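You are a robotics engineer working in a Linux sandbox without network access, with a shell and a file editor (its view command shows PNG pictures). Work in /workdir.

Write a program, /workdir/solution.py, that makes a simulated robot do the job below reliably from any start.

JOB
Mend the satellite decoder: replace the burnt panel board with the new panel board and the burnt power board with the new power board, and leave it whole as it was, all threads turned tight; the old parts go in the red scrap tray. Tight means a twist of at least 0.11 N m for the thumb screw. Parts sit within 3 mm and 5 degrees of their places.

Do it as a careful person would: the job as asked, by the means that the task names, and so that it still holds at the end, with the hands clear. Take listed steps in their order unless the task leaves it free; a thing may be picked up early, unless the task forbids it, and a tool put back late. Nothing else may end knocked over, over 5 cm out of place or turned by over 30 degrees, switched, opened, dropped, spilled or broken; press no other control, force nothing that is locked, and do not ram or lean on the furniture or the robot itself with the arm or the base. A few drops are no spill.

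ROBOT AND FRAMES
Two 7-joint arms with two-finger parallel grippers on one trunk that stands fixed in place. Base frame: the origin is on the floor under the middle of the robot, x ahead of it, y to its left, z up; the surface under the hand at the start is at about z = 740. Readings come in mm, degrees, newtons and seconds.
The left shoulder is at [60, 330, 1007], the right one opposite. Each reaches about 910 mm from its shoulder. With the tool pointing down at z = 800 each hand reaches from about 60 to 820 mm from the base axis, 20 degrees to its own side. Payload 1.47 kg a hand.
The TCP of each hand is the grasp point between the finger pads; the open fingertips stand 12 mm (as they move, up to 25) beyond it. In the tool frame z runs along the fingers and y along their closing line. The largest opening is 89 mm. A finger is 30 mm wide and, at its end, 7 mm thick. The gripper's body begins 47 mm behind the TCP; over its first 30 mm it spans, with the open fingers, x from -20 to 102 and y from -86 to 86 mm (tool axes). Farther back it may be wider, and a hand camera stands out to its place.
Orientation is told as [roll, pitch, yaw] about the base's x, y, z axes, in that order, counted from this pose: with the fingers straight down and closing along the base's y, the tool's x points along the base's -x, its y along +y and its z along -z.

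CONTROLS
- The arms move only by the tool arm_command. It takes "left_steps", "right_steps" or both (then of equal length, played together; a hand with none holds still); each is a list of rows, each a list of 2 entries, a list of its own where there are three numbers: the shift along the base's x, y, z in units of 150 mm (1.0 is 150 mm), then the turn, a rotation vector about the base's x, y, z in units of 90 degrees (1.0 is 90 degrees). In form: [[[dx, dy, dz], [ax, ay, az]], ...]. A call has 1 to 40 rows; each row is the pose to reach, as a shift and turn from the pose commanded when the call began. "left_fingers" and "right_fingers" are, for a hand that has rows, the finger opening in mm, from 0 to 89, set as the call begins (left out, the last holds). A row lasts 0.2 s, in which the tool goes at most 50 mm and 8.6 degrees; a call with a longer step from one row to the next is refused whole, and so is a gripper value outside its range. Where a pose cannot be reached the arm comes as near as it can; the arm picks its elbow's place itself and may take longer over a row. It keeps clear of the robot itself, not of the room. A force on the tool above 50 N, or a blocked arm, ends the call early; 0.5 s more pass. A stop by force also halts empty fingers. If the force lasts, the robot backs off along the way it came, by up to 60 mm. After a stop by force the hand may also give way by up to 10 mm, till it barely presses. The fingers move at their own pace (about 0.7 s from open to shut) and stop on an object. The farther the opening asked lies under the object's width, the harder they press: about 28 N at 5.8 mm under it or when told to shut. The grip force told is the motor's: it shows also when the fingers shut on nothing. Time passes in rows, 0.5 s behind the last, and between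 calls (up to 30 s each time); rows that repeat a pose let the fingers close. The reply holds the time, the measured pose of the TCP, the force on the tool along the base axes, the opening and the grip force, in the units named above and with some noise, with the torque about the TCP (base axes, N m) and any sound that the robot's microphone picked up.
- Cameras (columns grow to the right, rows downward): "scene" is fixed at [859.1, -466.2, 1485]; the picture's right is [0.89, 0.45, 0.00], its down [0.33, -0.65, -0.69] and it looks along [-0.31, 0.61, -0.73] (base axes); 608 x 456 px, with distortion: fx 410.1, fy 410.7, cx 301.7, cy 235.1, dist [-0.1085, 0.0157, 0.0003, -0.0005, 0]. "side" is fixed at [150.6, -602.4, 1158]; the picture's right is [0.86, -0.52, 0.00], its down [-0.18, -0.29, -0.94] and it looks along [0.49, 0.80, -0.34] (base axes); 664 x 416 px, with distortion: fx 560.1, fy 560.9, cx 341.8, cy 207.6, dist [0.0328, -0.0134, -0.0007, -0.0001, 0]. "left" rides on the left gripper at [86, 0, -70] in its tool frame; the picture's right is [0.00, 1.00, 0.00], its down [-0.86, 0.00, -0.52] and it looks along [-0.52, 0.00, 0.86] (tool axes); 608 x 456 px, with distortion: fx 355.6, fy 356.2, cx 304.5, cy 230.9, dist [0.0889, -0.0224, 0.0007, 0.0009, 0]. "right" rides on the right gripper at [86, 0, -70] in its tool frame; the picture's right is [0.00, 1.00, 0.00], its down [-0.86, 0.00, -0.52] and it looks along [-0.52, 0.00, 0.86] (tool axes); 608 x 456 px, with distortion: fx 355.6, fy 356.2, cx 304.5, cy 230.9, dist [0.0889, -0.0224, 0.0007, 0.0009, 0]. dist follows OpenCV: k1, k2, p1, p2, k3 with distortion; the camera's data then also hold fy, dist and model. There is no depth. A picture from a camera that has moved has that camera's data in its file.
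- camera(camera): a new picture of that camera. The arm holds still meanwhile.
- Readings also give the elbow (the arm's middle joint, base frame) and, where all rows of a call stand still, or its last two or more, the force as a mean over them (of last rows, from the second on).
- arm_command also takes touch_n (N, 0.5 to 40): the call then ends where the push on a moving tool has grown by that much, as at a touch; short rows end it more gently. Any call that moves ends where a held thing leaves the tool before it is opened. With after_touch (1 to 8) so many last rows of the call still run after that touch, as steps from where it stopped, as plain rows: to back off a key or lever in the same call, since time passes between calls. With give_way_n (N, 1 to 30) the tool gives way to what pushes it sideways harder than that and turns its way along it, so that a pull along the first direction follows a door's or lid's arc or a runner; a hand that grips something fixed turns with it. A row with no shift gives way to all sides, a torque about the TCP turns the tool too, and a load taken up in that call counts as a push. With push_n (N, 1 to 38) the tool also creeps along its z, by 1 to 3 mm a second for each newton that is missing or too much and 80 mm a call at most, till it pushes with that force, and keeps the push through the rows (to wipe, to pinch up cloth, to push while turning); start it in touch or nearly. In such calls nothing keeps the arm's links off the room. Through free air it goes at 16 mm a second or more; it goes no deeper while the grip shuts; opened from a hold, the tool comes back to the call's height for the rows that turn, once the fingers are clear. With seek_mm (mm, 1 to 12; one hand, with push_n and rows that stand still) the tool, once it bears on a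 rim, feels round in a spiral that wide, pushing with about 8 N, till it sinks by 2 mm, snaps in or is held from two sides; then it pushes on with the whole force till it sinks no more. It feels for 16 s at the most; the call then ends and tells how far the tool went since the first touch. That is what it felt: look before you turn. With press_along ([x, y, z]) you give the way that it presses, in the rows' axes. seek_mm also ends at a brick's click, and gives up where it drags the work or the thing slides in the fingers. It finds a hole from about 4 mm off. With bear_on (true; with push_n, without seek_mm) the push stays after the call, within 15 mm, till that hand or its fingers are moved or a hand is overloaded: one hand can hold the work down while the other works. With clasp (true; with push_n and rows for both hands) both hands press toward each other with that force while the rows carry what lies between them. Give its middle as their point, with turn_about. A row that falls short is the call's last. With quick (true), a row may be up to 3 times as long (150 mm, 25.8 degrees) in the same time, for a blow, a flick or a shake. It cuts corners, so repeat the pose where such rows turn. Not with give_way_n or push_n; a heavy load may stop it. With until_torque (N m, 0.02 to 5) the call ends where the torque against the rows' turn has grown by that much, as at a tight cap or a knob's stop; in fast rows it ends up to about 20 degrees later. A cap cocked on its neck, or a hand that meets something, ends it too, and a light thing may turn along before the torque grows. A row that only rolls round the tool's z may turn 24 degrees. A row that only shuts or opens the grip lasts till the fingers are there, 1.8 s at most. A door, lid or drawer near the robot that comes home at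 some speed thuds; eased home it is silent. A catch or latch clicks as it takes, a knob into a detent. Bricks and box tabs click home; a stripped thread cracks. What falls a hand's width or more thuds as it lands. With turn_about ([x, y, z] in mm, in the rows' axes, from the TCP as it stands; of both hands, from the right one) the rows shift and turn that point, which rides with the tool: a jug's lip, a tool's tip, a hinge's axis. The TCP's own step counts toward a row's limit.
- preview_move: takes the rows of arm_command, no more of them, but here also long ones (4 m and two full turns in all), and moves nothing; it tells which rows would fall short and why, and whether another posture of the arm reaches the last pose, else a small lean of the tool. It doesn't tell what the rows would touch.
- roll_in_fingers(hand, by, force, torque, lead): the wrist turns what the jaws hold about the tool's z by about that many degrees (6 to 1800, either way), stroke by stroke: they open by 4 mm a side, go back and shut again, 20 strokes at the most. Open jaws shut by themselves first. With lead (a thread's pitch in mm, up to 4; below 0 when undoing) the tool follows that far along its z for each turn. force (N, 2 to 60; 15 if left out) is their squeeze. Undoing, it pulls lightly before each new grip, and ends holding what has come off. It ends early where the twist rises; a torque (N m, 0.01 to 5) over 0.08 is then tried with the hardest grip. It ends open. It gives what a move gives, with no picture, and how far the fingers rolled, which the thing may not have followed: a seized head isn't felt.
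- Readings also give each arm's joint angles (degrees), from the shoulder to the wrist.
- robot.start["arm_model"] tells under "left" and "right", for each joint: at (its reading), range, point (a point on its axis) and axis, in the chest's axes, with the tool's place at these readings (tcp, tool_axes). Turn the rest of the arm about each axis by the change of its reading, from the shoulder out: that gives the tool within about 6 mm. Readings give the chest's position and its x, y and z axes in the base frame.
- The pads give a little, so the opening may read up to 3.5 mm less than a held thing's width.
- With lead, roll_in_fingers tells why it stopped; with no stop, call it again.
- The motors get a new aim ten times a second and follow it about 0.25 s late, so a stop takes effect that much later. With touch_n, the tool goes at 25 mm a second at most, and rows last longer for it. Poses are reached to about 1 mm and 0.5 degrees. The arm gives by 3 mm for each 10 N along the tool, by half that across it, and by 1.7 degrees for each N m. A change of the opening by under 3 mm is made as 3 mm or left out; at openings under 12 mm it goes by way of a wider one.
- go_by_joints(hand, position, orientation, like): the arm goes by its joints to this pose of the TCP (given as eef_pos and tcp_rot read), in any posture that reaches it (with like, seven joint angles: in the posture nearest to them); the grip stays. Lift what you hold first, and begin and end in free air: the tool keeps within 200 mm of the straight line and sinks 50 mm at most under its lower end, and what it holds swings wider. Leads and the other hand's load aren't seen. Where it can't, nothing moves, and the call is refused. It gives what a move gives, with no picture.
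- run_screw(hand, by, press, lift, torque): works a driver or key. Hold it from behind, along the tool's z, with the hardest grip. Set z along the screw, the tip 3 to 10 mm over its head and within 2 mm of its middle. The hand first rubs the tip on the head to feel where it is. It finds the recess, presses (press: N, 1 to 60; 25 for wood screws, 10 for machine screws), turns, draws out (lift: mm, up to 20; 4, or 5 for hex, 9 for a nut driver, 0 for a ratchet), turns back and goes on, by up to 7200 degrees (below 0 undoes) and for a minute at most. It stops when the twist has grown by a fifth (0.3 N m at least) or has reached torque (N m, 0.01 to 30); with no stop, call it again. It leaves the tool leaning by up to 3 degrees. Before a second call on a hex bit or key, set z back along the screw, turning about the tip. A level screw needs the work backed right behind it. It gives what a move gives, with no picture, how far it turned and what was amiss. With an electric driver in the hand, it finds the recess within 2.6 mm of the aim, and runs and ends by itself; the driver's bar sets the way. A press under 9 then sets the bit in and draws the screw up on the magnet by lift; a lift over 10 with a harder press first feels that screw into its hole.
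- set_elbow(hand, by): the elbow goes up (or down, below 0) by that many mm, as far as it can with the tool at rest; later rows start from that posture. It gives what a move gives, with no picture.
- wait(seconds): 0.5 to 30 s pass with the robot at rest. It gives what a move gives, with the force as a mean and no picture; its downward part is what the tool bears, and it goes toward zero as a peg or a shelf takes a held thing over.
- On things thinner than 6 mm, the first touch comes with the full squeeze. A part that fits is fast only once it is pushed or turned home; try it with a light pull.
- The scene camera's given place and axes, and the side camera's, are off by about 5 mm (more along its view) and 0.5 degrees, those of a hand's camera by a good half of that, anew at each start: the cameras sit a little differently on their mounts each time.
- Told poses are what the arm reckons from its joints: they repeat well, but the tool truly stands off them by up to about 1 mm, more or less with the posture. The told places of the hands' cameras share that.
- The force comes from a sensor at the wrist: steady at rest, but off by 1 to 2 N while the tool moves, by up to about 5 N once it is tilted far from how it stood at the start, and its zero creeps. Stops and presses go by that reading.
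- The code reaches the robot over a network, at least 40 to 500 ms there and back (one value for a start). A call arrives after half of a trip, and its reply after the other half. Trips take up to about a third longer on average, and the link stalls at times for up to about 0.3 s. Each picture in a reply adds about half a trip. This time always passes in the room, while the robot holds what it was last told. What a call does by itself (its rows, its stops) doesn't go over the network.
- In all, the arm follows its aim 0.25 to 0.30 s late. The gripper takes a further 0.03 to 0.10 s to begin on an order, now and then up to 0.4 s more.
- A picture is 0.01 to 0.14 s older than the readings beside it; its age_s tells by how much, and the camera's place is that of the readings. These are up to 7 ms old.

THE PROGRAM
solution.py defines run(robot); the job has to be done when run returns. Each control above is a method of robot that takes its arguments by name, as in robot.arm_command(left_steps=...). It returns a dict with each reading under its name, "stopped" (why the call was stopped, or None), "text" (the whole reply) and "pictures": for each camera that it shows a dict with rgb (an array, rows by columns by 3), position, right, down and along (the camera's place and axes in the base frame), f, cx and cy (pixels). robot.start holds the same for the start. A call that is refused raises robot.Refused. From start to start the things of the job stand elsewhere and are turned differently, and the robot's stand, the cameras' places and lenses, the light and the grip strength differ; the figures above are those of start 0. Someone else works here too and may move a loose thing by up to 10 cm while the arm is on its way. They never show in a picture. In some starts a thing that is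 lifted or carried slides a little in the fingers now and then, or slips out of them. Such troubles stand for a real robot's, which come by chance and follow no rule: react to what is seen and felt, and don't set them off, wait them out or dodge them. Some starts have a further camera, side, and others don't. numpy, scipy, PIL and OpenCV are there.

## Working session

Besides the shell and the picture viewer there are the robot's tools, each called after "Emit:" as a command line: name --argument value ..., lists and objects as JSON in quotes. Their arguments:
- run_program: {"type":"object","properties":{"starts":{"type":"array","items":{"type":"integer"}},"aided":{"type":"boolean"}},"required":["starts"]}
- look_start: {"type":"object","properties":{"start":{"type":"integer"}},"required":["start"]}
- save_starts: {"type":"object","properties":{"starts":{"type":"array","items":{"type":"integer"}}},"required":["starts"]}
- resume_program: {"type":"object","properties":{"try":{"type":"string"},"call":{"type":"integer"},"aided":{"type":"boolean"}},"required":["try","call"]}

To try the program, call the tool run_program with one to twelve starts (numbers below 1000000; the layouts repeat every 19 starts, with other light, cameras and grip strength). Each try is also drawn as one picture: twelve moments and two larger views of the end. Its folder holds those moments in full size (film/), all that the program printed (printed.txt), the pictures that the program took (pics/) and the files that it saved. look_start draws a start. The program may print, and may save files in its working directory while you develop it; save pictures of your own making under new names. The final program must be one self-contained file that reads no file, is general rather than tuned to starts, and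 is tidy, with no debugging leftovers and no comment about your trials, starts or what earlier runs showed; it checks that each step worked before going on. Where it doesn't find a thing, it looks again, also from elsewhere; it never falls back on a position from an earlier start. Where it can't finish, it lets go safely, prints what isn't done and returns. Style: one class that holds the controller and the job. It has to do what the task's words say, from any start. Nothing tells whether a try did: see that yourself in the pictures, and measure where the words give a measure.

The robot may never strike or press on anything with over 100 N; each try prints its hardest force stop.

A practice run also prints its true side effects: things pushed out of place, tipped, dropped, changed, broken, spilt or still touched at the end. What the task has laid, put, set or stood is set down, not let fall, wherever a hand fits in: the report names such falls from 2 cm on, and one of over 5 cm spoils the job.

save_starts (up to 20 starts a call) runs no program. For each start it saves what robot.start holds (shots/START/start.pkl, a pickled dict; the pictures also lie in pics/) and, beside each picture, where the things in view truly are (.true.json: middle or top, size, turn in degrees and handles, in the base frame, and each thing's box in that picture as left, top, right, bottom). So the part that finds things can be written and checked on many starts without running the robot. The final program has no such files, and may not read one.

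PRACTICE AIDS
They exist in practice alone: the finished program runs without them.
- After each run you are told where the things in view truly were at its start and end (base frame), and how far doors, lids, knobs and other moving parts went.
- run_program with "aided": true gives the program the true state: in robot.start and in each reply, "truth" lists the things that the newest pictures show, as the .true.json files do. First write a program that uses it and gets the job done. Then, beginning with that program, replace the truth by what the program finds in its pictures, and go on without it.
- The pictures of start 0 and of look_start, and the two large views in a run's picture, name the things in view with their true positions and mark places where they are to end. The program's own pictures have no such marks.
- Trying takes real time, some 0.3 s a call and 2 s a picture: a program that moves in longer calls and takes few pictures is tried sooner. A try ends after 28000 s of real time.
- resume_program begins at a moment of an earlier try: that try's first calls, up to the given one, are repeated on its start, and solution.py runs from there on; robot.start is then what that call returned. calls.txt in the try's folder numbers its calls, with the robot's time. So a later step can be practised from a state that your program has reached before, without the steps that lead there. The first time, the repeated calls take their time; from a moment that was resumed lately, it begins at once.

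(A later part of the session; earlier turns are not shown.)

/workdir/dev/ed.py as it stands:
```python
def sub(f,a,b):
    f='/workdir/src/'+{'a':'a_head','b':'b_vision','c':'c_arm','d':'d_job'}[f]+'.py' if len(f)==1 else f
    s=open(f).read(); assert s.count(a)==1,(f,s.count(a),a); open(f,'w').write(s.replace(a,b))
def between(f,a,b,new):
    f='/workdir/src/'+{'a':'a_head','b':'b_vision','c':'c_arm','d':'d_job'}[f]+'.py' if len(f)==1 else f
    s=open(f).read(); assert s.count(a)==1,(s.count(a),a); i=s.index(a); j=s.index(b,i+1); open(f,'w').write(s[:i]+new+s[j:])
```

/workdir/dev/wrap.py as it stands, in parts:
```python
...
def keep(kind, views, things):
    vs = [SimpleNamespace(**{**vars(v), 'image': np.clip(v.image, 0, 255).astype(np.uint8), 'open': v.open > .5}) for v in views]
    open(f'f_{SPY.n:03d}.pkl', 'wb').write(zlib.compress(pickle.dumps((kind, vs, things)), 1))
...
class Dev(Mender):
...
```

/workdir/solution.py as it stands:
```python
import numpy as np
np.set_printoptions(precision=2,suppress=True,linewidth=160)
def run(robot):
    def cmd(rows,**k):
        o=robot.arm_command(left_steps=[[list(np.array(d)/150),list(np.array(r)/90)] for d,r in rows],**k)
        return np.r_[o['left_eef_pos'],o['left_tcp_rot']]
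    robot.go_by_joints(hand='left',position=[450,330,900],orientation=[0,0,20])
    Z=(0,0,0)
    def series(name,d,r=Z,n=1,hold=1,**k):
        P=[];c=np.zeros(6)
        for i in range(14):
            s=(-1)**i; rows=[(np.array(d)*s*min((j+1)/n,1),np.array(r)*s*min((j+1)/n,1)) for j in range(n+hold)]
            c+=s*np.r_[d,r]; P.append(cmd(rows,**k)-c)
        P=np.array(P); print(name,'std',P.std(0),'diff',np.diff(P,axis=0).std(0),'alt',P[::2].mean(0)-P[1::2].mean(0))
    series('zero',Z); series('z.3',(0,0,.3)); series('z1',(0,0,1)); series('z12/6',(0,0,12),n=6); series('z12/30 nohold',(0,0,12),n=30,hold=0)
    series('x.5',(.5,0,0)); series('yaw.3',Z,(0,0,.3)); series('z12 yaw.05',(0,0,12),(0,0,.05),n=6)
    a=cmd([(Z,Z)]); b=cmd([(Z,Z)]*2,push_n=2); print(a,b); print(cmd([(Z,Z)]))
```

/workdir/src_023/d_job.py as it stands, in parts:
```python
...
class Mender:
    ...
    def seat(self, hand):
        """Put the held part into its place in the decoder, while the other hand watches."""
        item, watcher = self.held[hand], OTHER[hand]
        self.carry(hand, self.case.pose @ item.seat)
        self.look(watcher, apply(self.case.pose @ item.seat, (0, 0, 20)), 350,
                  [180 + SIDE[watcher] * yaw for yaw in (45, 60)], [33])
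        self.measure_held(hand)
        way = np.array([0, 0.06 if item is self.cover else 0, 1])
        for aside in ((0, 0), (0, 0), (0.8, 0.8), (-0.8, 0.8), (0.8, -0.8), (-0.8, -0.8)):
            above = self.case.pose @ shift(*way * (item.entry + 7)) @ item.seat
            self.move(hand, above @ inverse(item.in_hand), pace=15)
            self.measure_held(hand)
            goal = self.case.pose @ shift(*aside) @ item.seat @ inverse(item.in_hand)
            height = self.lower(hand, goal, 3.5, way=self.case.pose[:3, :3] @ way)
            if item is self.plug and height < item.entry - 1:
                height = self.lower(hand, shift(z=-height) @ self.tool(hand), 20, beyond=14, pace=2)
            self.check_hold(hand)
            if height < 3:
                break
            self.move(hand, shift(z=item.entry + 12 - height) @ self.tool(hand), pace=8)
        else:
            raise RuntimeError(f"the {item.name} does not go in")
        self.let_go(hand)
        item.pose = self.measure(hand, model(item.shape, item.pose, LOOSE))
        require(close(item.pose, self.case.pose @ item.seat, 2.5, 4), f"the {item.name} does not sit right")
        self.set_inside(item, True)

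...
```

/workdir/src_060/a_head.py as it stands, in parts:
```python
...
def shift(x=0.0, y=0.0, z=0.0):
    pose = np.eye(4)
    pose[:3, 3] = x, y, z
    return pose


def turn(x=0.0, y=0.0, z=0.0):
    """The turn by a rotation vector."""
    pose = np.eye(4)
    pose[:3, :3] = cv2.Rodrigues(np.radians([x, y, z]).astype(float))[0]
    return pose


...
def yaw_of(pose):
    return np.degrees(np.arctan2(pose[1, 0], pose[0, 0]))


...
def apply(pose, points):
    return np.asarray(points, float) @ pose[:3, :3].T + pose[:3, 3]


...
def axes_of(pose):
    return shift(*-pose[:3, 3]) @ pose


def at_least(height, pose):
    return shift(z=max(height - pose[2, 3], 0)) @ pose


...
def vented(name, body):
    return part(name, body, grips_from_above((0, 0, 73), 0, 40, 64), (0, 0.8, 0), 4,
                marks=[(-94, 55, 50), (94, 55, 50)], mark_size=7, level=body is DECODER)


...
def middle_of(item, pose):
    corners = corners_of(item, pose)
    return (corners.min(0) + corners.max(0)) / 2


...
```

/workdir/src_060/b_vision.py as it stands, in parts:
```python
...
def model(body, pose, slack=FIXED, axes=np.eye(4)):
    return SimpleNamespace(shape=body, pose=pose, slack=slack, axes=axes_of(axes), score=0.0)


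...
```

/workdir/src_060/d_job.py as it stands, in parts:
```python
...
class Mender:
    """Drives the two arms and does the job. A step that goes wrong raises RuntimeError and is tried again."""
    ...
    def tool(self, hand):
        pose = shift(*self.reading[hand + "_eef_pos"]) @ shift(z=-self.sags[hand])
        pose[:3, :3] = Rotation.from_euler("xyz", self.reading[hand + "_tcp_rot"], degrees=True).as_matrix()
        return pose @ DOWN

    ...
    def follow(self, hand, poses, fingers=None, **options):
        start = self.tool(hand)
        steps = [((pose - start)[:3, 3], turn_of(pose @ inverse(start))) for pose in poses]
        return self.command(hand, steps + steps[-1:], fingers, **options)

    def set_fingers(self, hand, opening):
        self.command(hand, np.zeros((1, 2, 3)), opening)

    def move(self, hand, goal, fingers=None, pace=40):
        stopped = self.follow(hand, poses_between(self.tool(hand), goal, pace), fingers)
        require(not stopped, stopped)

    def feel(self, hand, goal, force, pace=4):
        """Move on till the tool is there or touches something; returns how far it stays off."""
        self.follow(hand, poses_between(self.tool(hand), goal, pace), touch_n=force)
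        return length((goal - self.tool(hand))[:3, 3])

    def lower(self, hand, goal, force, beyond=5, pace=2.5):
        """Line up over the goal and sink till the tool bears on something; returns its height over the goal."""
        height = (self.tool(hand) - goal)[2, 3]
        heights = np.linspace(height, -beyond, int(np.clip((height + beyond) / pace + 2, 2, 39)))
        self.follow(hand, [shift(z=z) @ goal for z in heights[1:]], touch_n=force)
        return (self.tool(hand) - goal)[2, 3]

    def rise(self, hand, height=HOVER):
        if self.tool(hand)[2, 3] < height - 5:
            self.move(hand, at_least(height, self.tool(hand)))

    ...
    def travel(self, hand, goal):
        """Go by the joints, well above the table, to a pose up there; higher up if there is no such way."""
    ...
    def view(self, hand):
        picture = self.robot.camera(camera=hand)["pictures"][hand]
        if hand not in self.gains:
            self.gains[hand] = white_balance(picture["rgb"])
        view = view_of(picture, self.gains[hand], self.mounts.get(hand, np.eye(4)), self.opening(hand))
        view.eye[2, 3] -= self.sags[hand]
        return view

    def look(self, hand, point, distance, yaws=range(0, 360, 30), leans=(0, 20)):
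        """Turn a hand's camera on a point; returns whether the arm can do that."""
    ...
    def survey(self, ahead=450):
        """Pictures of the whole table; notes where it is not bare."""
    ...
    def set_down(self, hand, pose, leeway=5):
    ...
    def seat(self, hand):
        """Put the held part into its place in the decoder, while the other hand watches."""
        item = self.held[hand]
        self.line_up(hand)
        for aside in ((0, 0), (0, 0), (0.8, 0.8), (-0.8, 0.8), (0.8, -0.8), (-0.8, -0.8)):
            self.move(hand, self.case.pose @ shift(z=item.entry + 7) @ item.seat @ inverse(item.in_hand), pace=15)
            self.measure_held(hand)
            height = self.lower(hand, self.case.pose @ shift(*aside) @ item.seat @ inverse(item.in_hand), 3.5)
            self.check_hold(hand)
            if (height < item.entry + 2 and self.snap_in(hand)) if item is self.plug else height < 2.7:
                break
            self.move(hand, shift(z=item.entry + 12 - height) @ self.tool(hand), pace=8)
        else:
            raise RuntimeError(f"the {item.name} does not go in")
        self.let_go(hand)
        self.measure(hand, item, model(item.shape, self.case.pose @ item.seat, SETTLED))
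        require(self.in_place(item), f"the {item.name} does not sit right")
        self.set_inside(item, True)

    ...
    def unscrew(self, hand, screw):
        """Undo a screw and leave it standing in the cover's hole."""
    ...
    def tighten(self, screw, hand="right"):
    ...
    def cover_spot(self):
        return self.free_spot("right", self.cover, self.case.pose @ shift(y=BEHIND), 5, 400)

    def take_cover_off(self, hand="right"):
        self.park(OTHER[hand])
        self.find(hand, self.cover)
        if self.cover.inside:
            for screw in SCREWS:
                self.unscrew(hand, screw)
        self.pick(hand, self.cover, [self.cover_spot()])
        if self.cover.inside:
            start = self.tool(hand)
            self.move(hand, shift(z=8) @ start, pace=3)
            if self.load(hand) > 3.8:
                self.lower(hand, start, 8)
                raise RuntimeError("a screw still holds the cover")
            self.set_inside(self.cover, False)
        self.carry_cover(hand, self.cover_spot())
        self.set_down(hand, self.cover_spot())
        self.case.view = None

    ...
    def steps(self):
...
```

```bash
cd /workdir && cat > /tmp/e.py <<'E'
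from ed import *
sub('d','''    def rise(self, hand, height=HOVER):''','''    def true_up(self, hand, goal):
        """Give the tool the goal's very heading, by rocking it: the arm leaves out a turn that is very small."""
        for _ in range(6):
            over = shift(z=(self.tool(hand) - goal)[2, 3]) @ goal
            self.follow(hand, [over @ turn(x=1.5), over])
            if abs(yaw_of(goal @ inverse(self.tool(hand)))) < 0.15:
                break
        return shift(*goal[:3, 3]) @ axes_of(self.tool(hand))

    def rise(self, hand, height=HOVER):''')
sub('d','''            height = self.lower(hand, self.case.pose @ shift(*aside) @ item.seat @ inverse(item.in_hand), 3.5)
''','''            goal = self.case.pose @ shift(*aside) @ item.seat @ inverse(item.in_hand)
            if item is self.cover:  # a screw that comes down beside its thread topples out of the cover
                height = self.lower(hand, self.true_up(hand, goal), 3.5, pace=0.5)
            else:
                height = self.lower(hand, goal, 3.5)
''')
sub('a','(0, 0.8, 0), 4,','(0.3, 0.6, 0), 4,')
sub('d','''        self.set_down(hand, self.cover_spot())
''','''        self.set_down(hand, self.cover_spot(), leeway=8)
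''')
E
PYTHONPATH=$PYTHONPATH:/workdir/dev python /tmp/e.py; for r in "121 149 154" "122 150 155"; do set -- $r; W=170 dev/lg 060_start$1 $2 $3 'rise|=====' | cut -c1-140; done
```

```text
 recognise new panel board 1 0s 1.00 0.22 [312.8 256. 747.8] yaw -28.4 tilt [90. -0.]
150 t374 travel>swing l 353.1 233.9 890.4 | 0 0 152 F 0.0 0.2 0.2 Tz 0.01 w 88.8 0 q 0 -11 
 fit confirm 1.00 [313. 256. 747.5] yaw -28.4 tilt [90. 0.2] moved [ 0.1 -0.3 -0.1] [-0. 0.1 -0.3]
 fit confirm 1.00 [313. 256.1 747.5] yaw -28.4 tilt [90. 0.2] moved [ 0. 0. -0.] [ 0. -0.1 -0. ]
152 t376 pick>move l 352.1 235.0 811.3 | 0 0 151 F 0.1 0.1 0.0 Tz 0.01 w 38.4 0 q 1 -10 
153 t379 pick>feel l 352.6 234.8 766.9 | 0 0 152 F 0.2 0.1 0.1 Tz 0.0 w 38.4 0 q 1 -10 
 T new panel board [(259, 281, 744, -28, 90)]
154 t380 take_hold>set_fingers l 352.6 235.1 766.9 | 0 0 152 F 0.0 0.2 0.1 Tz 0.0 w 22.3 0 q 1 -10 
!!!!! 154 RuntimeError('the left hand has no proper hold of the new panel board')
 recognise new panel board 1 0s 1.00 0.27 [678.7 434.2 747.8] yaw 67.4 tilt [90. -0.]
151 t351 travel>swing l 661.8 392.4 890.6 | 0 0 67 F -0.3 -0.3 -0.1 Tz -0.01 w 88.8 0 q 0 -118 
 fit confirm 1.00 [678.8 434.2 747.7] yaw 67.4 tilt [90.2 -0.4] moved [ 0.1 -0.1 0. ] [0.2 0. 0.5]
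 fit confirm 1.00 [678.9 434.2 747.8] yaw 67.4 tilt [90.2 -0.4] moved [0. 0.1 0.1] [ 0. -0. 0.]
153 t353 pick>move l 661.0 392.4 810.6 | 0 -1 68 F -0.4 0.0 0.1 Tz 0.0 w 37.7 0 q 0 -118 
154 t356 pick>feel l 661.3 392.7 766.7 | 0 -1 68 F -0.8 0.0 0.5 Tz -0.01 w 37.7 0 q 1 -117 
 T new panel board [(724, 369, 744, 64, 90)]
155 t357 take_hold>set_fingers l 661.4 391.7 766.7 | 0 -1 68 F -0.8 -0.1 0.2 Tz -0.01 w 22.4 0 q 1 -117 
!!!!! 155 RuntimeError('the left hand has no proper hold of the new panel board')
```

```bash
cd /workdir && cat > /tmp/e.py <<'E'
from ed import *
sub('d','''            over = shift(z=(self.tool(hand) - goal)[2, 3]) @ goal
            self.follow(hand, [over @ turn(x=1.5), over])
            if abs(yaw_of(goal @ inverse(self.tool(hand)))) < 0.15:
                break
''','''            if abs(yaw_of(goal @ inverse(self.tool(hand)))) > 0.15:
                over = shift(z=(self.tool(hand) - goal)[2, 3]) @ goal
                self.follow(hand, [over @ turn(x=1.5), over])
''')
E
PYTHONPATH=$PYTHONPATH:/workdir/dev python /tmp/e.py; cat > dev/x8.py <<'E'
def lose(s):
    k=int(RNG.integers(2)); screw=SCREWS[k]; s.lost=k; h='right'
    s.unscrew(h,screw); s.set_fingers(h,0); s.move(h,shift(z=25)@s.tool(h),pace=8)
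    on=RNG.random()<0.35
    if on: p=apply(s.case.pose,(screw[0]*RNG.uniform(.7,.9),RNG.uniform(20,55),47+40))
    else: p=apply(s.case.pose,(screw[0]*RNG.uniform(1.3,2.2),RNG.uniform(0,130),55)) if RNG.random()<.6 else apply(s.case.pose,(screw[0]*RNG.uniform(.5,1.2),RNG.uniform(105,180),55))
    s.rise(h); t=shift(*p)@turn(z=RNG.uniform(0,360))@turn(y=25)@DOWN
    s.travel(h,at_least(HOVER,t)); s.feel(h,t,5,pace=10); s.set_fingers(h,40); s.robot.wait(seconds=3); s.rise(h); s.robot.wait(seconds=10)
def pics(s):
    V=[s.view('right') for yaws in ((-30,0,30),(150,180,210)) if s.look('right',middle_of(s.case,s.case.pose),330,yaws)]
    keep('lost',V+s.survey(),[model(s.case.shape,s.case.pose)])
def _steps(s):
    S=Mender.steps(s)
    if s.first: return [('tighten thumb screw 1',lambda: s.tighten(SCREWS[s.lost]))]
    return S[:4]+[('lose',lambda: lose(s))]+([('tighten thumb screw 1',lambda: pics(s))] if LAST else [('tighten thumb screw 1',lambda: s.tighten(SCREWS[s.lost]))])
Dev.steps=_steps
E
python build.py dev extra=dev/x8.py last=1 troubles=3
```

```text
(no output)
```

Emit:
run_program --starts '[124,125,126,127,128,129,130,131]' --aided true

```text
start 124: the program ran to its end; ended at 210 s after 94 calls; force stops 0; side effects: none; picture: runs/063_start124/film.png
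truly, at the start (base frame, mm): decoder base middle [604.0, 33.0, 763.0], turned -49.0 degrees; new power board middle [450.0, 481.0, 752.0], turned 42.0 degrees; new panel board middle [419.0, 274.0, 744.0], turned 156.0 degrees; vented cover middle [604.0, 33.0, 774.0], turned -49.0 degrees; thumb screw middle [583.0, 144.0, 789.0], turned -49.0 degrees; thumb screw middle [711.0, -4.0, 789.0], turned -49.0 degrees; red scrap tray top [700.0, -260.0, 744.0], turned -90.0 degrees; scrap tray middle [700.0, -260.0, 754.0], turned -90.0 degrees
truly, at the end (base frame, mm): decoder base middle [452.0, -21.0, 763.0], turned -90.0 degrees; new power board middle [450.0, 481.0, 752.0], turned 42.0 degrees; new panel board middle [419.0, 274.0, 744.0], turned 156.0 degrees; vented cover middle [452.0, -21.0, 774.0], turned -90.0 degrees; thumb screw middle [598.0, 20.0, 751.0], turned -108.0 degrees; thumb screw middle [508.0, -120.0, 789.0], turned -90.0 degrees; red scrap tray top [700.0, -260.0, 744.0], turned -90.0 degrees; control board middle [440.0, -645.0, 756.0], turned -90.0 degrees; scrap tray middle [700.0, -260.0, 754.0], turned -90.0 degrees
The decoder is mended.
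clock 209.7 calls 94

start 125: the program ran to its end; ended at 218 s after 94 calls; force stops 0; side effects: none; picture: runs/063_start125/film.png
truly, at the start (base frame, mm): decoder base middle [567.0, 87.0, 763.0], turned -63.0 degrees; new power board middle [471.0, 303.0, 752.0], turned 156.0 degrees; new panel board middle [627.0, 281.0, 744.0], turned 9.0 degrees; vented cover middle [567.0, 87.0, 774.0], turned -63.0 degrees; thumb screw middle [574.0, 200.0, 789.0], turned -63.0 degrees; thumb screw middle [662.0, 26.0, 789.0], turned -63.0 degrees; red scrap tray top [700.0, -210.0, 744.0], turned -90.0 degrees; scrap tray middle [700.0, -210.0, 754.0], turned -90.0 degrees
truly, at the end (base frame, mm): decoder base middle [452.0, 15.0, 763.0], turned -90.0 degrees; new power board middle [471.0, 303.0, 752.0], turned 156.0 degrees; new panel board middle [627.0, 281.0, 744.0], turned 9.0 degrees; vented cover middle [452.0, 15.0, 774.0], turned -90.0 degrees; thumb screw middle [508.0, 114.0, 789.0], turned -90.0 degrees; thumb screw middle [560.0, -87.0, 751.0], turned 88.0 degrees; red scrap tray top [700.0, -210.0, 744.0], turned -90.0 degrees; control board middle [440.0, -595.0, 756.0], turned -90.0 degrees
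The decoder is mended.
clock 217.9 calls 94

start 126: the program ran to its end; ended at 213 s after 94 calls; force stops 0; side effects: none; picture: runs/063_start126/film.png
truly, at the start (base frame, mm): decoder base middle [656.0, 67.0, 763.0], turned -81.0 degrees; new power board middle [724.0, 311.0, 752.0], turned -109.0 degrees; new panel board middle [630.0, 520.0, 744.0], turned 80.0 degrees; vented cover middle [657.0, 67.0, 774.0], turned -81.0 degrees; thumb screw middle [698.0, 173.0, 789.0], turned -81.0 degrees; thumb screw middle [728.0, -21.0, 789.0], turned -81.0 degrees; red scrap tray top [700.0, -210.0, 744.0], turned -90.0 degrees; scrap tray middle [700.0, -210.0, 754.0], turned -90.0 degrees
truly, at the end (base frame, mm): decoder base middle [452.0, 18.0, 763.0], turned -90.0 degrees; new power board middle [724.0, 311.0, 752.0], turned -109.0 degrees; new panel board middle [630.0, 520.0, 744.0], turned 80.0 degrees; vented cover middle [453.0, 18.0, 774.0], turned -90.0 degrees; thumb screw middle [575.0, 184.0, 748.0], turned -167.0 degrees; thumb screw middle [511.0, -80.0, 789.0], turned -90.0 degrees; red scrap tray top [700.0, -210.0, 744.0], turned -90.0 degrees; control board middle [440.0, -595.0, 756.0], turned -90.0 degrees
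The decoder is mended.
clock 212.9 calls 94

start 127: the program ran to its end; ended at 216 s after 96 calls; force stops 0; side effects: none; picture: runs/063_start127/film.png
truly, at the start (base frame, mm): decoder base middle [563.0, 54.0, 763.0], turned -135.0 degrees; new power board middle [641.0, 292.0, 752.0], turned -7.0 degrees; new panel board middle [591.0, 509.0, 744.0], turned -121.0 degrees; vented cover middle [563.0, 54.0, 774.0], turned -135.0 degrees; thumb screw middle [673.0, 84.0, 789.0], turned -135.0 degrees; thumb screw middle [535.0, -56.0, 789.0], turned -135.0 degrees; red scrap tray top [650.0, -210.0, 744.0], turned -90.0 degrees; scrap tray middle [650.0, -210.0, 754.0], turned -90.0 degrees
truly, at the end (base frame, mm): decoder base middle [452.0, 18.0, 763.0], turned -90.0 degrees; new power board middle [641.0, 292.0, 752.0], turned -7.0 degrees; new panel board middle [591.0, 509.0, 744.0], turned -121.0 degrees; vented cover middle [453.0, 18.0, 774.0], turned -90.0 degrees; thumb screw middle [614.0, 51.0, 748.0], turned 83.0 degrees; thumb screw middle [510.0, -81.0, 789.0], turned -90.0 degrees; red scrap tray top [650.0, -210.0, 744.0], turned -90.0 degrees; control board middle [390.0, -595.0, 756.0], turned -90.0 degrees; scrap tray middle [650.0, -210.0, 754.0], turned -90.0 degrees; fence unit panel middle [565.0, -650.0, 766.0], turned -90.0 degrees
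The decoder is mended.
clock 215.8 calls 96

start 128: the program ran to its end; ended at 213 s after 94 calls; force stops 0; side effects: none; picture: runs/063_start128/film.png
truly, at the start (base frame, mm): decoder base middle [575.0, 34.0, 763.0], turned -76.0 degrees; new power board middle [506.0, 463.0, 752.0], turned 149.0 degrees; new panel board middle [366.0, 250.0, 744.0], turned 64.0 degrees; vented cover middle [576.0, 34.0, 774.0], turned -76.0 degrees; thumb screw middle [607.0, 143.0, 789.0], turned -76.0 degrees; thumb screw middle [655.0, -47.0, 789.0], turned -76.0 degrees; red scrap tray top [650.0, -260.0, 744.0], turned -90.0 degrees; scrap tray middle [650.0, -260.0, 754.0], turned -90.0 degrees
truly, at the end (base frame, mm): decoder base middle [453.0, -21.0, 763.0], turned -90.0 degrees; new power board middle [506.0, 463.0, 752.0], turned 149.0 degrees; new panel board middle [366.0, 250.0, 744.0], turned 64.0 degrees; vented cover middle [453.0, -21.0, 774.0], turned -90.0 degrees; thumb screw middle [461.0, 180.0, 748.0], turned -157.0 degrees; thumb screw middle [509.0, -120.0, 789.0], turned -90.0 degrees; red scrap tray top [650.0, -260.0, 744.0], turned -90.0 degrees; scrap tray middle [650.0, -260.0, 754.0], turned -90.0 degrees; control board middle [390.0, -645.0, 756.0], turned -90.0 degrees
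The decoder is mended.
clock 212.8 calls 94

start 129: the program ran to its end; ended at 212 s after 95 calls; force stops 0; side effects: none; picture: runs/063_start129/film.png
truly, at the start (base frame, mm): decoder base middle [588.0, 8.0, 763.0], turned -85.0 degrees; new power board middle [644.0, 185.0, 752.0], turned 11.0 degrees; new panel board middle [493.0, 323.0, 748.0], turned -170.0 degrees; vented cover middle [589.0, 9.0, 774.0], turned -85.0 degrees; thumb screw middle [638.0, 111.0, 789.0], turned -85.0 degrees; thumb screw middle [654.0, -85.0, 789.0], turned -85.0 degrees; red scrap tray top [650.0, -260.0, 744.0], turned -90.0 degrees; scrap tray middle [650.0, -260.0, 754.0], turned -90.0 degrees
truly, at the end (base frame, mm): decoder base middle [452.0, -20.0, 763.0], turned -90.0 degrees; new power board middle [644.0, 185.0, 752.0], turned 11.0 degrees; new panel board middle [493.0, 323.0, 748.0], turned -170.0 degrees; vented cover middle [452.0, -20.0, 774.0], turned -90.0 degrees; thumb screw middle [482.0, 214.0, 753.0], turned -16.0 degrees; thumb screw middle [509.0, -118.0, 789.0], turned -90.0 degrees; red scrap tray top [650.0, -260.0, 744.0], turned -90.0 degrees; scrap tray middle [650.0, -260.0, 754.0], turned -90.0 degrees; control board middle [390.0, -645.0, 756.0], turned -90.0 degrees
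The decoder is mended.
clock 212.2 calls 95

start 130: the program ran to its end; ended at 245 s after 94 calls; force stops 0; side effects: none; picture: runs/063_start130/film.png
truly, at the start (base frame, mm): decoder base middle [627.0, 30.0, 763.0], turned -75.0 degrees; new power board middle [650.0, 356.0, 752.0], turned 173.0 degrees; new panel board middle [604.0, 240.0, 744.0], turned 137.0 degrees; vented cover middle [628.0, 30.0, 774.0], turned -75.0 degrees; thumb screw middle [657.0, 139.0, 789.0], turned -75.0 degrees; thumb screw middle [709.0, -50.0, 789.0], turned -75.0 degrees; red scrap tray top [650.0, -260.0, 744.0], turned -90.0 degrees; scrap tray middle [650.0, -260.0, 754.0], turned -90.0 degrees
truly, at the end (base frame, mm): decoder base middle [453.0, -19.0, 763.0], turned -90.0 degrees; new power board middle [650.0, 356.0, 752.0], turned 173.0 degrees; new panel board middle [604.0, 240.0, 744.0], turned 137.0 degrees; vented cover middle [454.0, -19.0, 774.0], turned -90.0 degrees; thumb screw middle [595.0, 79.0, 748.0], turned -169.0 degrees; thumb screw middle [511.0, -117.0, 789.0], turned -90.0 degrees; red scrap tray top [650.0, -260.0, 744.0], turned -90.0 degrees; scrap tray middle [650.0, -260.0, 754.0], turned -90.0 degrees; control board middle [390.0, -645.0, 756.0], turned -90.0 degrees
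The decoder is mended.
clock 244.0 calls 94

start 131: the program ran to its end; ended at 220 s after 94 calls; force stops 0; side effects: none; picture: runs/063_start131/film.png
truly, at the start (base frame, mm): decoder base middle [629.0, -36.0, 763.0], turned -53.0 degrees; new power board middle [715.0, 181.0, 752.0], turned -44.0 degrees; new panel board middle [450.0, 311.0, 744.0], turned -37.0 degrees; vented cover middle [630.0, -36.0, 774.0], turned -53.0 degrees; thumb screw middle [617.0, 77.0, 789.0], turned -53.0 degrees; thumb screw middle [734.0, -81.0, 789.0], turned -53.0 degrees; red scrap tray top [750.0, -310.0, 744.0], turned -90.0 degrees
truly, at the end (base frame, mm): decoder base middle [452.0, -21.0, 763.0], turned -90.0 degrees; new power board middle [715.0, 181.0, 752.0], turned -44.0 degrees; new panel board middle [450.0, 311.0, 744.0], turned -37.0 degrees; vented cover middle [453.0, -21.0, 774.0], turned -90.0 degrees; thumb screw middle [510.0, 77.0, 789.0], turned -90.0 degrees; thumb screw middle [512.0, -204.0, 748.0], turned -171.0 degrees; red scrap tray top [750.0, -310.0, 744.0], turned -90.0 degrees
The decoder is mended.
clock 219.6 calls 94
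```

```bash
cd /workdir && ls && wc -l src/*.py && cat src/a_head.py
```

```text
build.py
dev
list_truth.py
pics
runs
shots
solution.py
src
src_023
src_028
src_031
src_037
src_041
src_050
src_060
start0
v
  264 src/a_head.py
  426 src/b_vision.py
   59 src/c_arm.py
  809 src/d_job.py
 1558 total
"""Mend the satellite decoder: open it, change its two burnt boards and close it again.

Lengths are in mm, angles in degrees, forces in newtons. A pose is a 4 x 4 matrix.
"""
from itertools import product
from types import SimpleNamespace

import cv2
import numpy as np
from scipy import ndimage
from scipy.spatial.transform import Rotation

TABLE = 740.0
TABLE_EDGE = 230  # the table is sure to reach this near to the robot
TIP = 24.3  # how far the shut fingers reach beyond the tool's point
HANDS = ("left", "right")
OTHER = {"left": "right", "right": "left"}
SIDE = {"left": 1, "right": -1}


# ---------------------------------------------------------------- poses

def shift(x=0.0, y=0.0, z=0.0):
    pose = np.eye(4)
    pose[:3, 3] = x, y, z
    return pose


def turn(x=0.0, y=0.0, z=0.0):
    """The turn by a rotation vector."""
    pose = np.eye(4)
    pose[:3, :3] = cv2.Rodrigues(np.radians([x, y, z]).astype(float))[0]
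    return pose


def turn_of(pose):
    return Rotation.from_matrix(pose[:3, :3]).as_rotvec(degrees=True)


def yaw_of(pose):
    return np.degrees(np.arctan2(pose[1, 0], pose[0, 0]))


def wrap(angle):
    return (angle + 180) % 360 - 180


def apply(pose, points):
    return np.asarray(points, float) @ pose[:3, :3].T + pose[:3, 3]


def unit(vectors):
    return vectors / np.linalg.norm(vectors, axis=-1, keepdims=True)


def on_table(x, y, yaw):
    return shift(x, y, TABLE) @ turn(z=yaw)


def axes_of(pose):
    return shift(*-pose[:3, 3]) @ pose


def at_least(height, pose):
    return shift(z=max(height - pose[2, 3], 0)) @ pose


def close(a, b, distance, angle):
    return length(a[:3, 3] - b[:3, 3]) < distance and length(turn_of(inverse(a) @ b)) < angle


def poses_between(start, goal, pace):
    """Poses on a straight line to the goal, turning about the vertical and tilting at even rates."""
    way, change = (goal - start)[:3, 3], axes_of(goal @ inverse(start))
    yaw = wrap(2 * np.degrees(np.arctan2(*Rotation.from_matrix(change[:3, :3]).as_quat()[2:])))
    tilt = turn_of(turn(z=-yaw) @ change)
    count = int(max(length(way) / pace, length([yaw, *tilt]) / 8)) + 1
    return [shift(*start[:3, 3] + k * way) @ turn(z=k * yaw) @ turn(*k * tilt) @ axes_of(start)
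            for k in np.arange(1, count + 1) / count]


def require(condition, complaint):
    if not condition:
        raise RuntimeError(complaint)


inverse = np.linalg.inv
length = np.linalg.norm
DOWN = turn(y=180)


# ---------------------------------------------------------------- the parts

# Colour of each surface, and how sure it is to be brighter (+) or darker (-) than its neighbours.
# "any" hides what is behind it and is not measured itself.
PAINTS = {
    "table": ((196, 172, 120), 0.03),
    "grey": ((86, 88, 90), 0.0),
    "green": ((45, 110, 50), 0.0),
    "yellow": ((170, 140, 45), 0.0),
    "blue": ((45, 70, 140), 0.0),
    "red": ((165, 50, 42), 0.0),
    "brown": ((98, 85, 60), 0.0),
    "white": ((190, 188, 180), 0.3),
    "dark": ((40, 40, 40), -0.5),
    "slot": ((40, 41, 42), -0.5),
    "any": ((90, 90, 90), 0.0),
}
PAINT = {name: index for index, name in enumerate(PAINTS)}


def shape(*boxes):
    """A body made of boxes (paint, x0, x1, y0, y1, z0, z1), with points along its edges."""
    low = np.array([np.minimum(box[1::2], box[2::2]) for box in boxes], float)
    high = np.array([np.maximum(box[1::2], box[2::2]) for box in boxes], float)
    paint = np.array([PAINT[box[0]] for box in boxes])
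    corners = np.array([list(product(*zip(a, b))) for a, b in zip(low, high)])
    rows = []
    for k, axis in product(np.flatnonzero(paint != PAINT["any"]), range(3)):
        size, way = high[k, axis] - low[k, axis], np.eye(3)[axis]
        count = 1 if paint[k] == PAINT["slot"] else int(np.clip(size / 2.5, 3, 2.5 * size ** 0.5))
        for corner in corners[k][corners[k][:, axis] == low[k, axis]]:
            rows += [(*corner + way * size * (n + 1) / (count + 1), *way, size) for n in range(count)]
    rows = np.reshape(rows, (-1, 7))
    return SimpleNamespace(boxes=boxes, low=low, high=high, paint=paint, corners=corners,
                           points=rows[:, :3], ways=rows[:, 3:6], sizes=rows[:, 6])


def both_sides(paint, x0, x1, *rest):
    return (paint, x0, x1, *rest), (paint, -x0, -x1, *rest)


# The decoder's frame: the origin lies on the table under the vent, y points to the screws' side.
SHELL = (("grey", -109.7, 109.7, -71, 69.7, 3, 5),
         *both_sides("grey", 108, 110, -71, 69.7, 3, 24),
         ("grey", -109.7, 109.7, 67.3, 69.8, 3, 44.4),
         ("grey", -113.6, 113.6, -75.3, -70.9, 4, 47),
         ("any", -118, 118, -79, 74, 0, 4.9))
BASE = shape(*SHELL,
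             *both_sides("any", 91, 105, 52, 66, 5, 45),
             *both_sides("grey", 56, 66.5, -51, -41, 5, 29),
             ("green", -3.5, 91.5, -30.5, 54.5, 8.6, 10.1),
             ("white", 28.3, 71.7, 24.3, 49.7, 20.1, 20.2),
             ("white", 27.9, 52.1, -26, -16, 30.7, 30.8))
# Stand-offs and capacitors in the decoder (x, y, top): too small to measure, but they can be in a finger's way.
STUDS = shape(*[("any", x - 3.5, x + 3.5, y - 3.5, y + 3.5, 5, top) for x, y, top in (
    (-86, 0, 21), (-86, 36, 15), (-24, 0, 15), (-24, 36, 21), (16, -13, 18), (48, 0, 18), (68, -8, 16), (81, 19, 18))])
COVER = shape(("grey", -114, 114, -69.7, 73.9, 45, 47),
              *both_sides("grey", 112, 114, -69.7, 73.9, 10, 47),
              ("grey", -50, 50, -20, 20, 47, 59),
              *[("slot", x - 1.15, x + 1.15, -14.15, 14.15, 59, 59.1) for x in range(-42, 43, 6)],
              *both_sides("any", 88, 108, 49, 69, 47, 66))
DECODER = shape(*SHELL, *COVER.boxes)
PANEL = shape(("green", -62.5, 62.5, -0.8, 0.8, -14, 14),
              ("any", -31.5, 5.5, -7.8, -0.8, -8, 8),
              ("any", 9, 52, -7, -0.8, -7.5, 6))
CAPACITORS = ((-26, 9.3), (-19.2, -15.2), (23.5, -3), (22.3, -15.7))
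POWER = shape(("yellow", -35, 35, -22.5, 22.5, 0, 1.6),
              ("dark", -11.7, 11.9, -7.7, 7.7, 1.6, 23.6),
              ("any", -8.5, 8.5, -11.5, 11.5, 4, 21),
              *[("any", x - 4, x + 4, y - 4, y + 4, 1.6, 13.6) for x, y in CAPACITORS])
PLUG = shape(("blue", -12, 12, -30, 6, 18.6, 20.6),
             ("blue", -12, 12, -6, 6, 9, 18.6),
             ("blue", -12, 12, -30, -28, 13, 18.6),
             ("blue", -12, 12, -22, -20, 13, 18.6),
             ("any", -9, 9, -1.5, 1.5, 0, 9))
TRAY = shape(("red", -97, 97, -67, 67, 0, 3),
             *both_sides("red", 97, 99.6, -69.6, 69.6, 0, 27.8),
             *[("red", -99.6, 99.6, 67 * side, 69.6 * side, 0, 27.8) for side in (1, -1)])
TRAY_FLOOR = shape(("red", -88, 88, -58, 58, 0, 4))
TOO_LOW = shape(("any", 0, 1000, -1000, 1000, -50, 2))  # fingertips get no hold this near to the table
SCREWS = ((-98, 59), (98, 59))
SCREW_TOP, VENT_TOP = 61, 59


def repainted(body, paint, place=(0, 0, 0)):
    """The boxes of a body in one paint, moved to a place."""
    return [(paint, *np.add(box[1:], np.repeat(place, 2))) for box in body.boxes]


def grip_at(pose, width, opening, shut=0, cost=0, lean=np.eye(4)):
    """A pose of the tool on a part, the part's width there, and how far the fingers open and shut.

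    lean: how the tool has to lean so that the part comes to lie flat when it is laid aside.
    """
    return SimpleNamespace(pose=pose, width=width, opening=opening, shut=shut, cost=cost, lean=lean)


def grips_from_above(place, yaw, *fingers):
    return [grip_at(shift(*place) @ turn(z=yaw + half) @ DOWN, *fingers) for half in (0, 180)]


def part(name, body, grips=(), seat=(0, 0, 0), entry=0, rests=(np.eye(4),), marks=(), mark_size=1, route=(),
         level=False):
    """A thing of the job.

    seat: its place in the decoder. entry: how far above that it first can touch.
    rests: the ways it can lie. marks: spots of strong contrast that tell its two ends apart.
    route: places in the decoder's frame by which it is carried, to keep it over the bare table where that can be.
    level: whether it is sure to stand flat on the table.
    """
    return SimpleNamespace(name=name, shape=body, paint=body.boxes[0][0], grips=grips, seat=shift(*seat),
                           entry=entry, rests=rests, marks=np.reshape(marks, (-1, 3)), mark_size=mark_size,
                           route=route, level=level, pose=None, view=None, inside=False, grip=None, in_hand=None)


def panel_board(name, paint, *route):
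    grips = []
    for roll, x in product((0, -25, 25, 180, 155, 205), (0, -40, 40)):
        grips += [grip_at(turn(x=roll) @ shift(x, 0, 33.2) @ turn(z=half) @ DOWN, 2.6, 18 if roll else 13,
                          cost=abs(x) + 60 * bool(roll), lean=turn(x=35)) for half in (0, 180)]
    for face, end in product((0, 180), repeat=2):
        side = turn(z=face) @ turn(y=end)
        grips += [grip_at(side @ shift(x, 19) @ turn(x=90), 28.2, 38, 23, abs(x - 47)) for x in (8, 20, 32, 45, 55)]
        grips += [grip_at(side @ turn(x=roll) @ shift(x, 20.5) @ turn(x=90), 28.2, 33, 23,
                          50 + abs(x - 47) / 3 + 4 * abs(roll)) for x, roll in product(range(-66, 67, 11), (-8, 0, 8))]
    grips.append(grip_at(shift(-13, -25.7) @ turn(y=180) @ turn(x=-90), 14, 22, 8))  # by the display
    pads = ((5.1, -6.2), (55.2, -1.4), (46.5, -1.3), (40, -8), (35.4, 7.3), (35.8, -7.4), (-5.8, -1.5), (-39.5, 3.7))
    marks = [(x, 0.8, z) for x, z in pads] + list(product((-27, -19, -11), [-7.8], (-5.5, 5.5)))
    return part(name, shape(repainted(PANEL, paint)[0], *PANEL.boxes[1:]), grips,
                (0, -46, 25.8), 18, [turn(x=roll) for roll in (90, -90, 0)], marks, 2, route)


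def power_board(name, paint, *route):
    by_the_transformer = grips_from_above((0, 0, 39), 90, 24, 36)
    by_the_ends = [grip_at(turn(z=end) @ turn(y=roll) @ shift(z=13) @ DOWN, 70, 84, 65, 3 * roll, turn(y=50))
                   for end, roll in product((90, -90), range(60, 200, 10))]
    plate, core = repainted(POWER, paint)[0], repainted(POWER, "grey" if paint == "brown" else "dark")[1]
    return part(name, shape(plate, core, *POWER.boxes[2:]), by_the_transformer + by_the_ends, (-55, 18.2, 15.2), 6,
                marks=[(-19.2, -15.2, 4), (-19.2, -15.2, 9), (-26, -7.3, 3)], mark_size=3.5, route=route)


def vented(name, body):
    return part(name, body, grips_from_above((0, 0, 73), 0, 40, 64), (0.3, 0.6, 0), 4,
                marks=[(-94, 55, 50), (94, 55, 50)], mark_size=7, level=body is DECODER)


def link_plug():
    grips = grips_from_above((0, -2, 36), 90, 24, 36)
    for side, roll in product(range(0, 360, 90), (25, 50, 75, 100, 130, 160)):
        width, places = (24, (-12, -26, 0)) if side % 180 else (36, (-12,))
        tool = turn(z=side) @ turn(y=roll) @ shift(-3, 0, max(21.5, 15 + roll / 15)) @ DOWN
        grips += [grip_at(shift(0, y, 16) @ tool, width, width + 9, 0, 150 + roll + abs(y + 12), turn(y=min(roll, 65)))
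                  for y in places]
    return part("link plug", PLUG, grips, (39.8, -21, 22.5), 8.5, [turn(x=21), turn(y=90)])


def grips_at(item, pose):
    """The grips of an item that come from above, more or less, when it lies like this."""
    return [grip for grip in item.grips if (pose @ grip.pose)[2, 2] < -0.68]


def corners_of(item, pose):
    return apply(pose, item.shape.corners.reshape(-1, 3))


def middle_of(item, pose):
    corners = corners_of(item, pose)
    return (corners.min(0) + corners.max(0)) / 2


def floating(item, pose, height):
    """The pose, moved up or down till the item's lowest point is that high over the table."""
    return shift(z=TABLE + height - corners_of(item, pose)[:, 2].min()) @ pose
```

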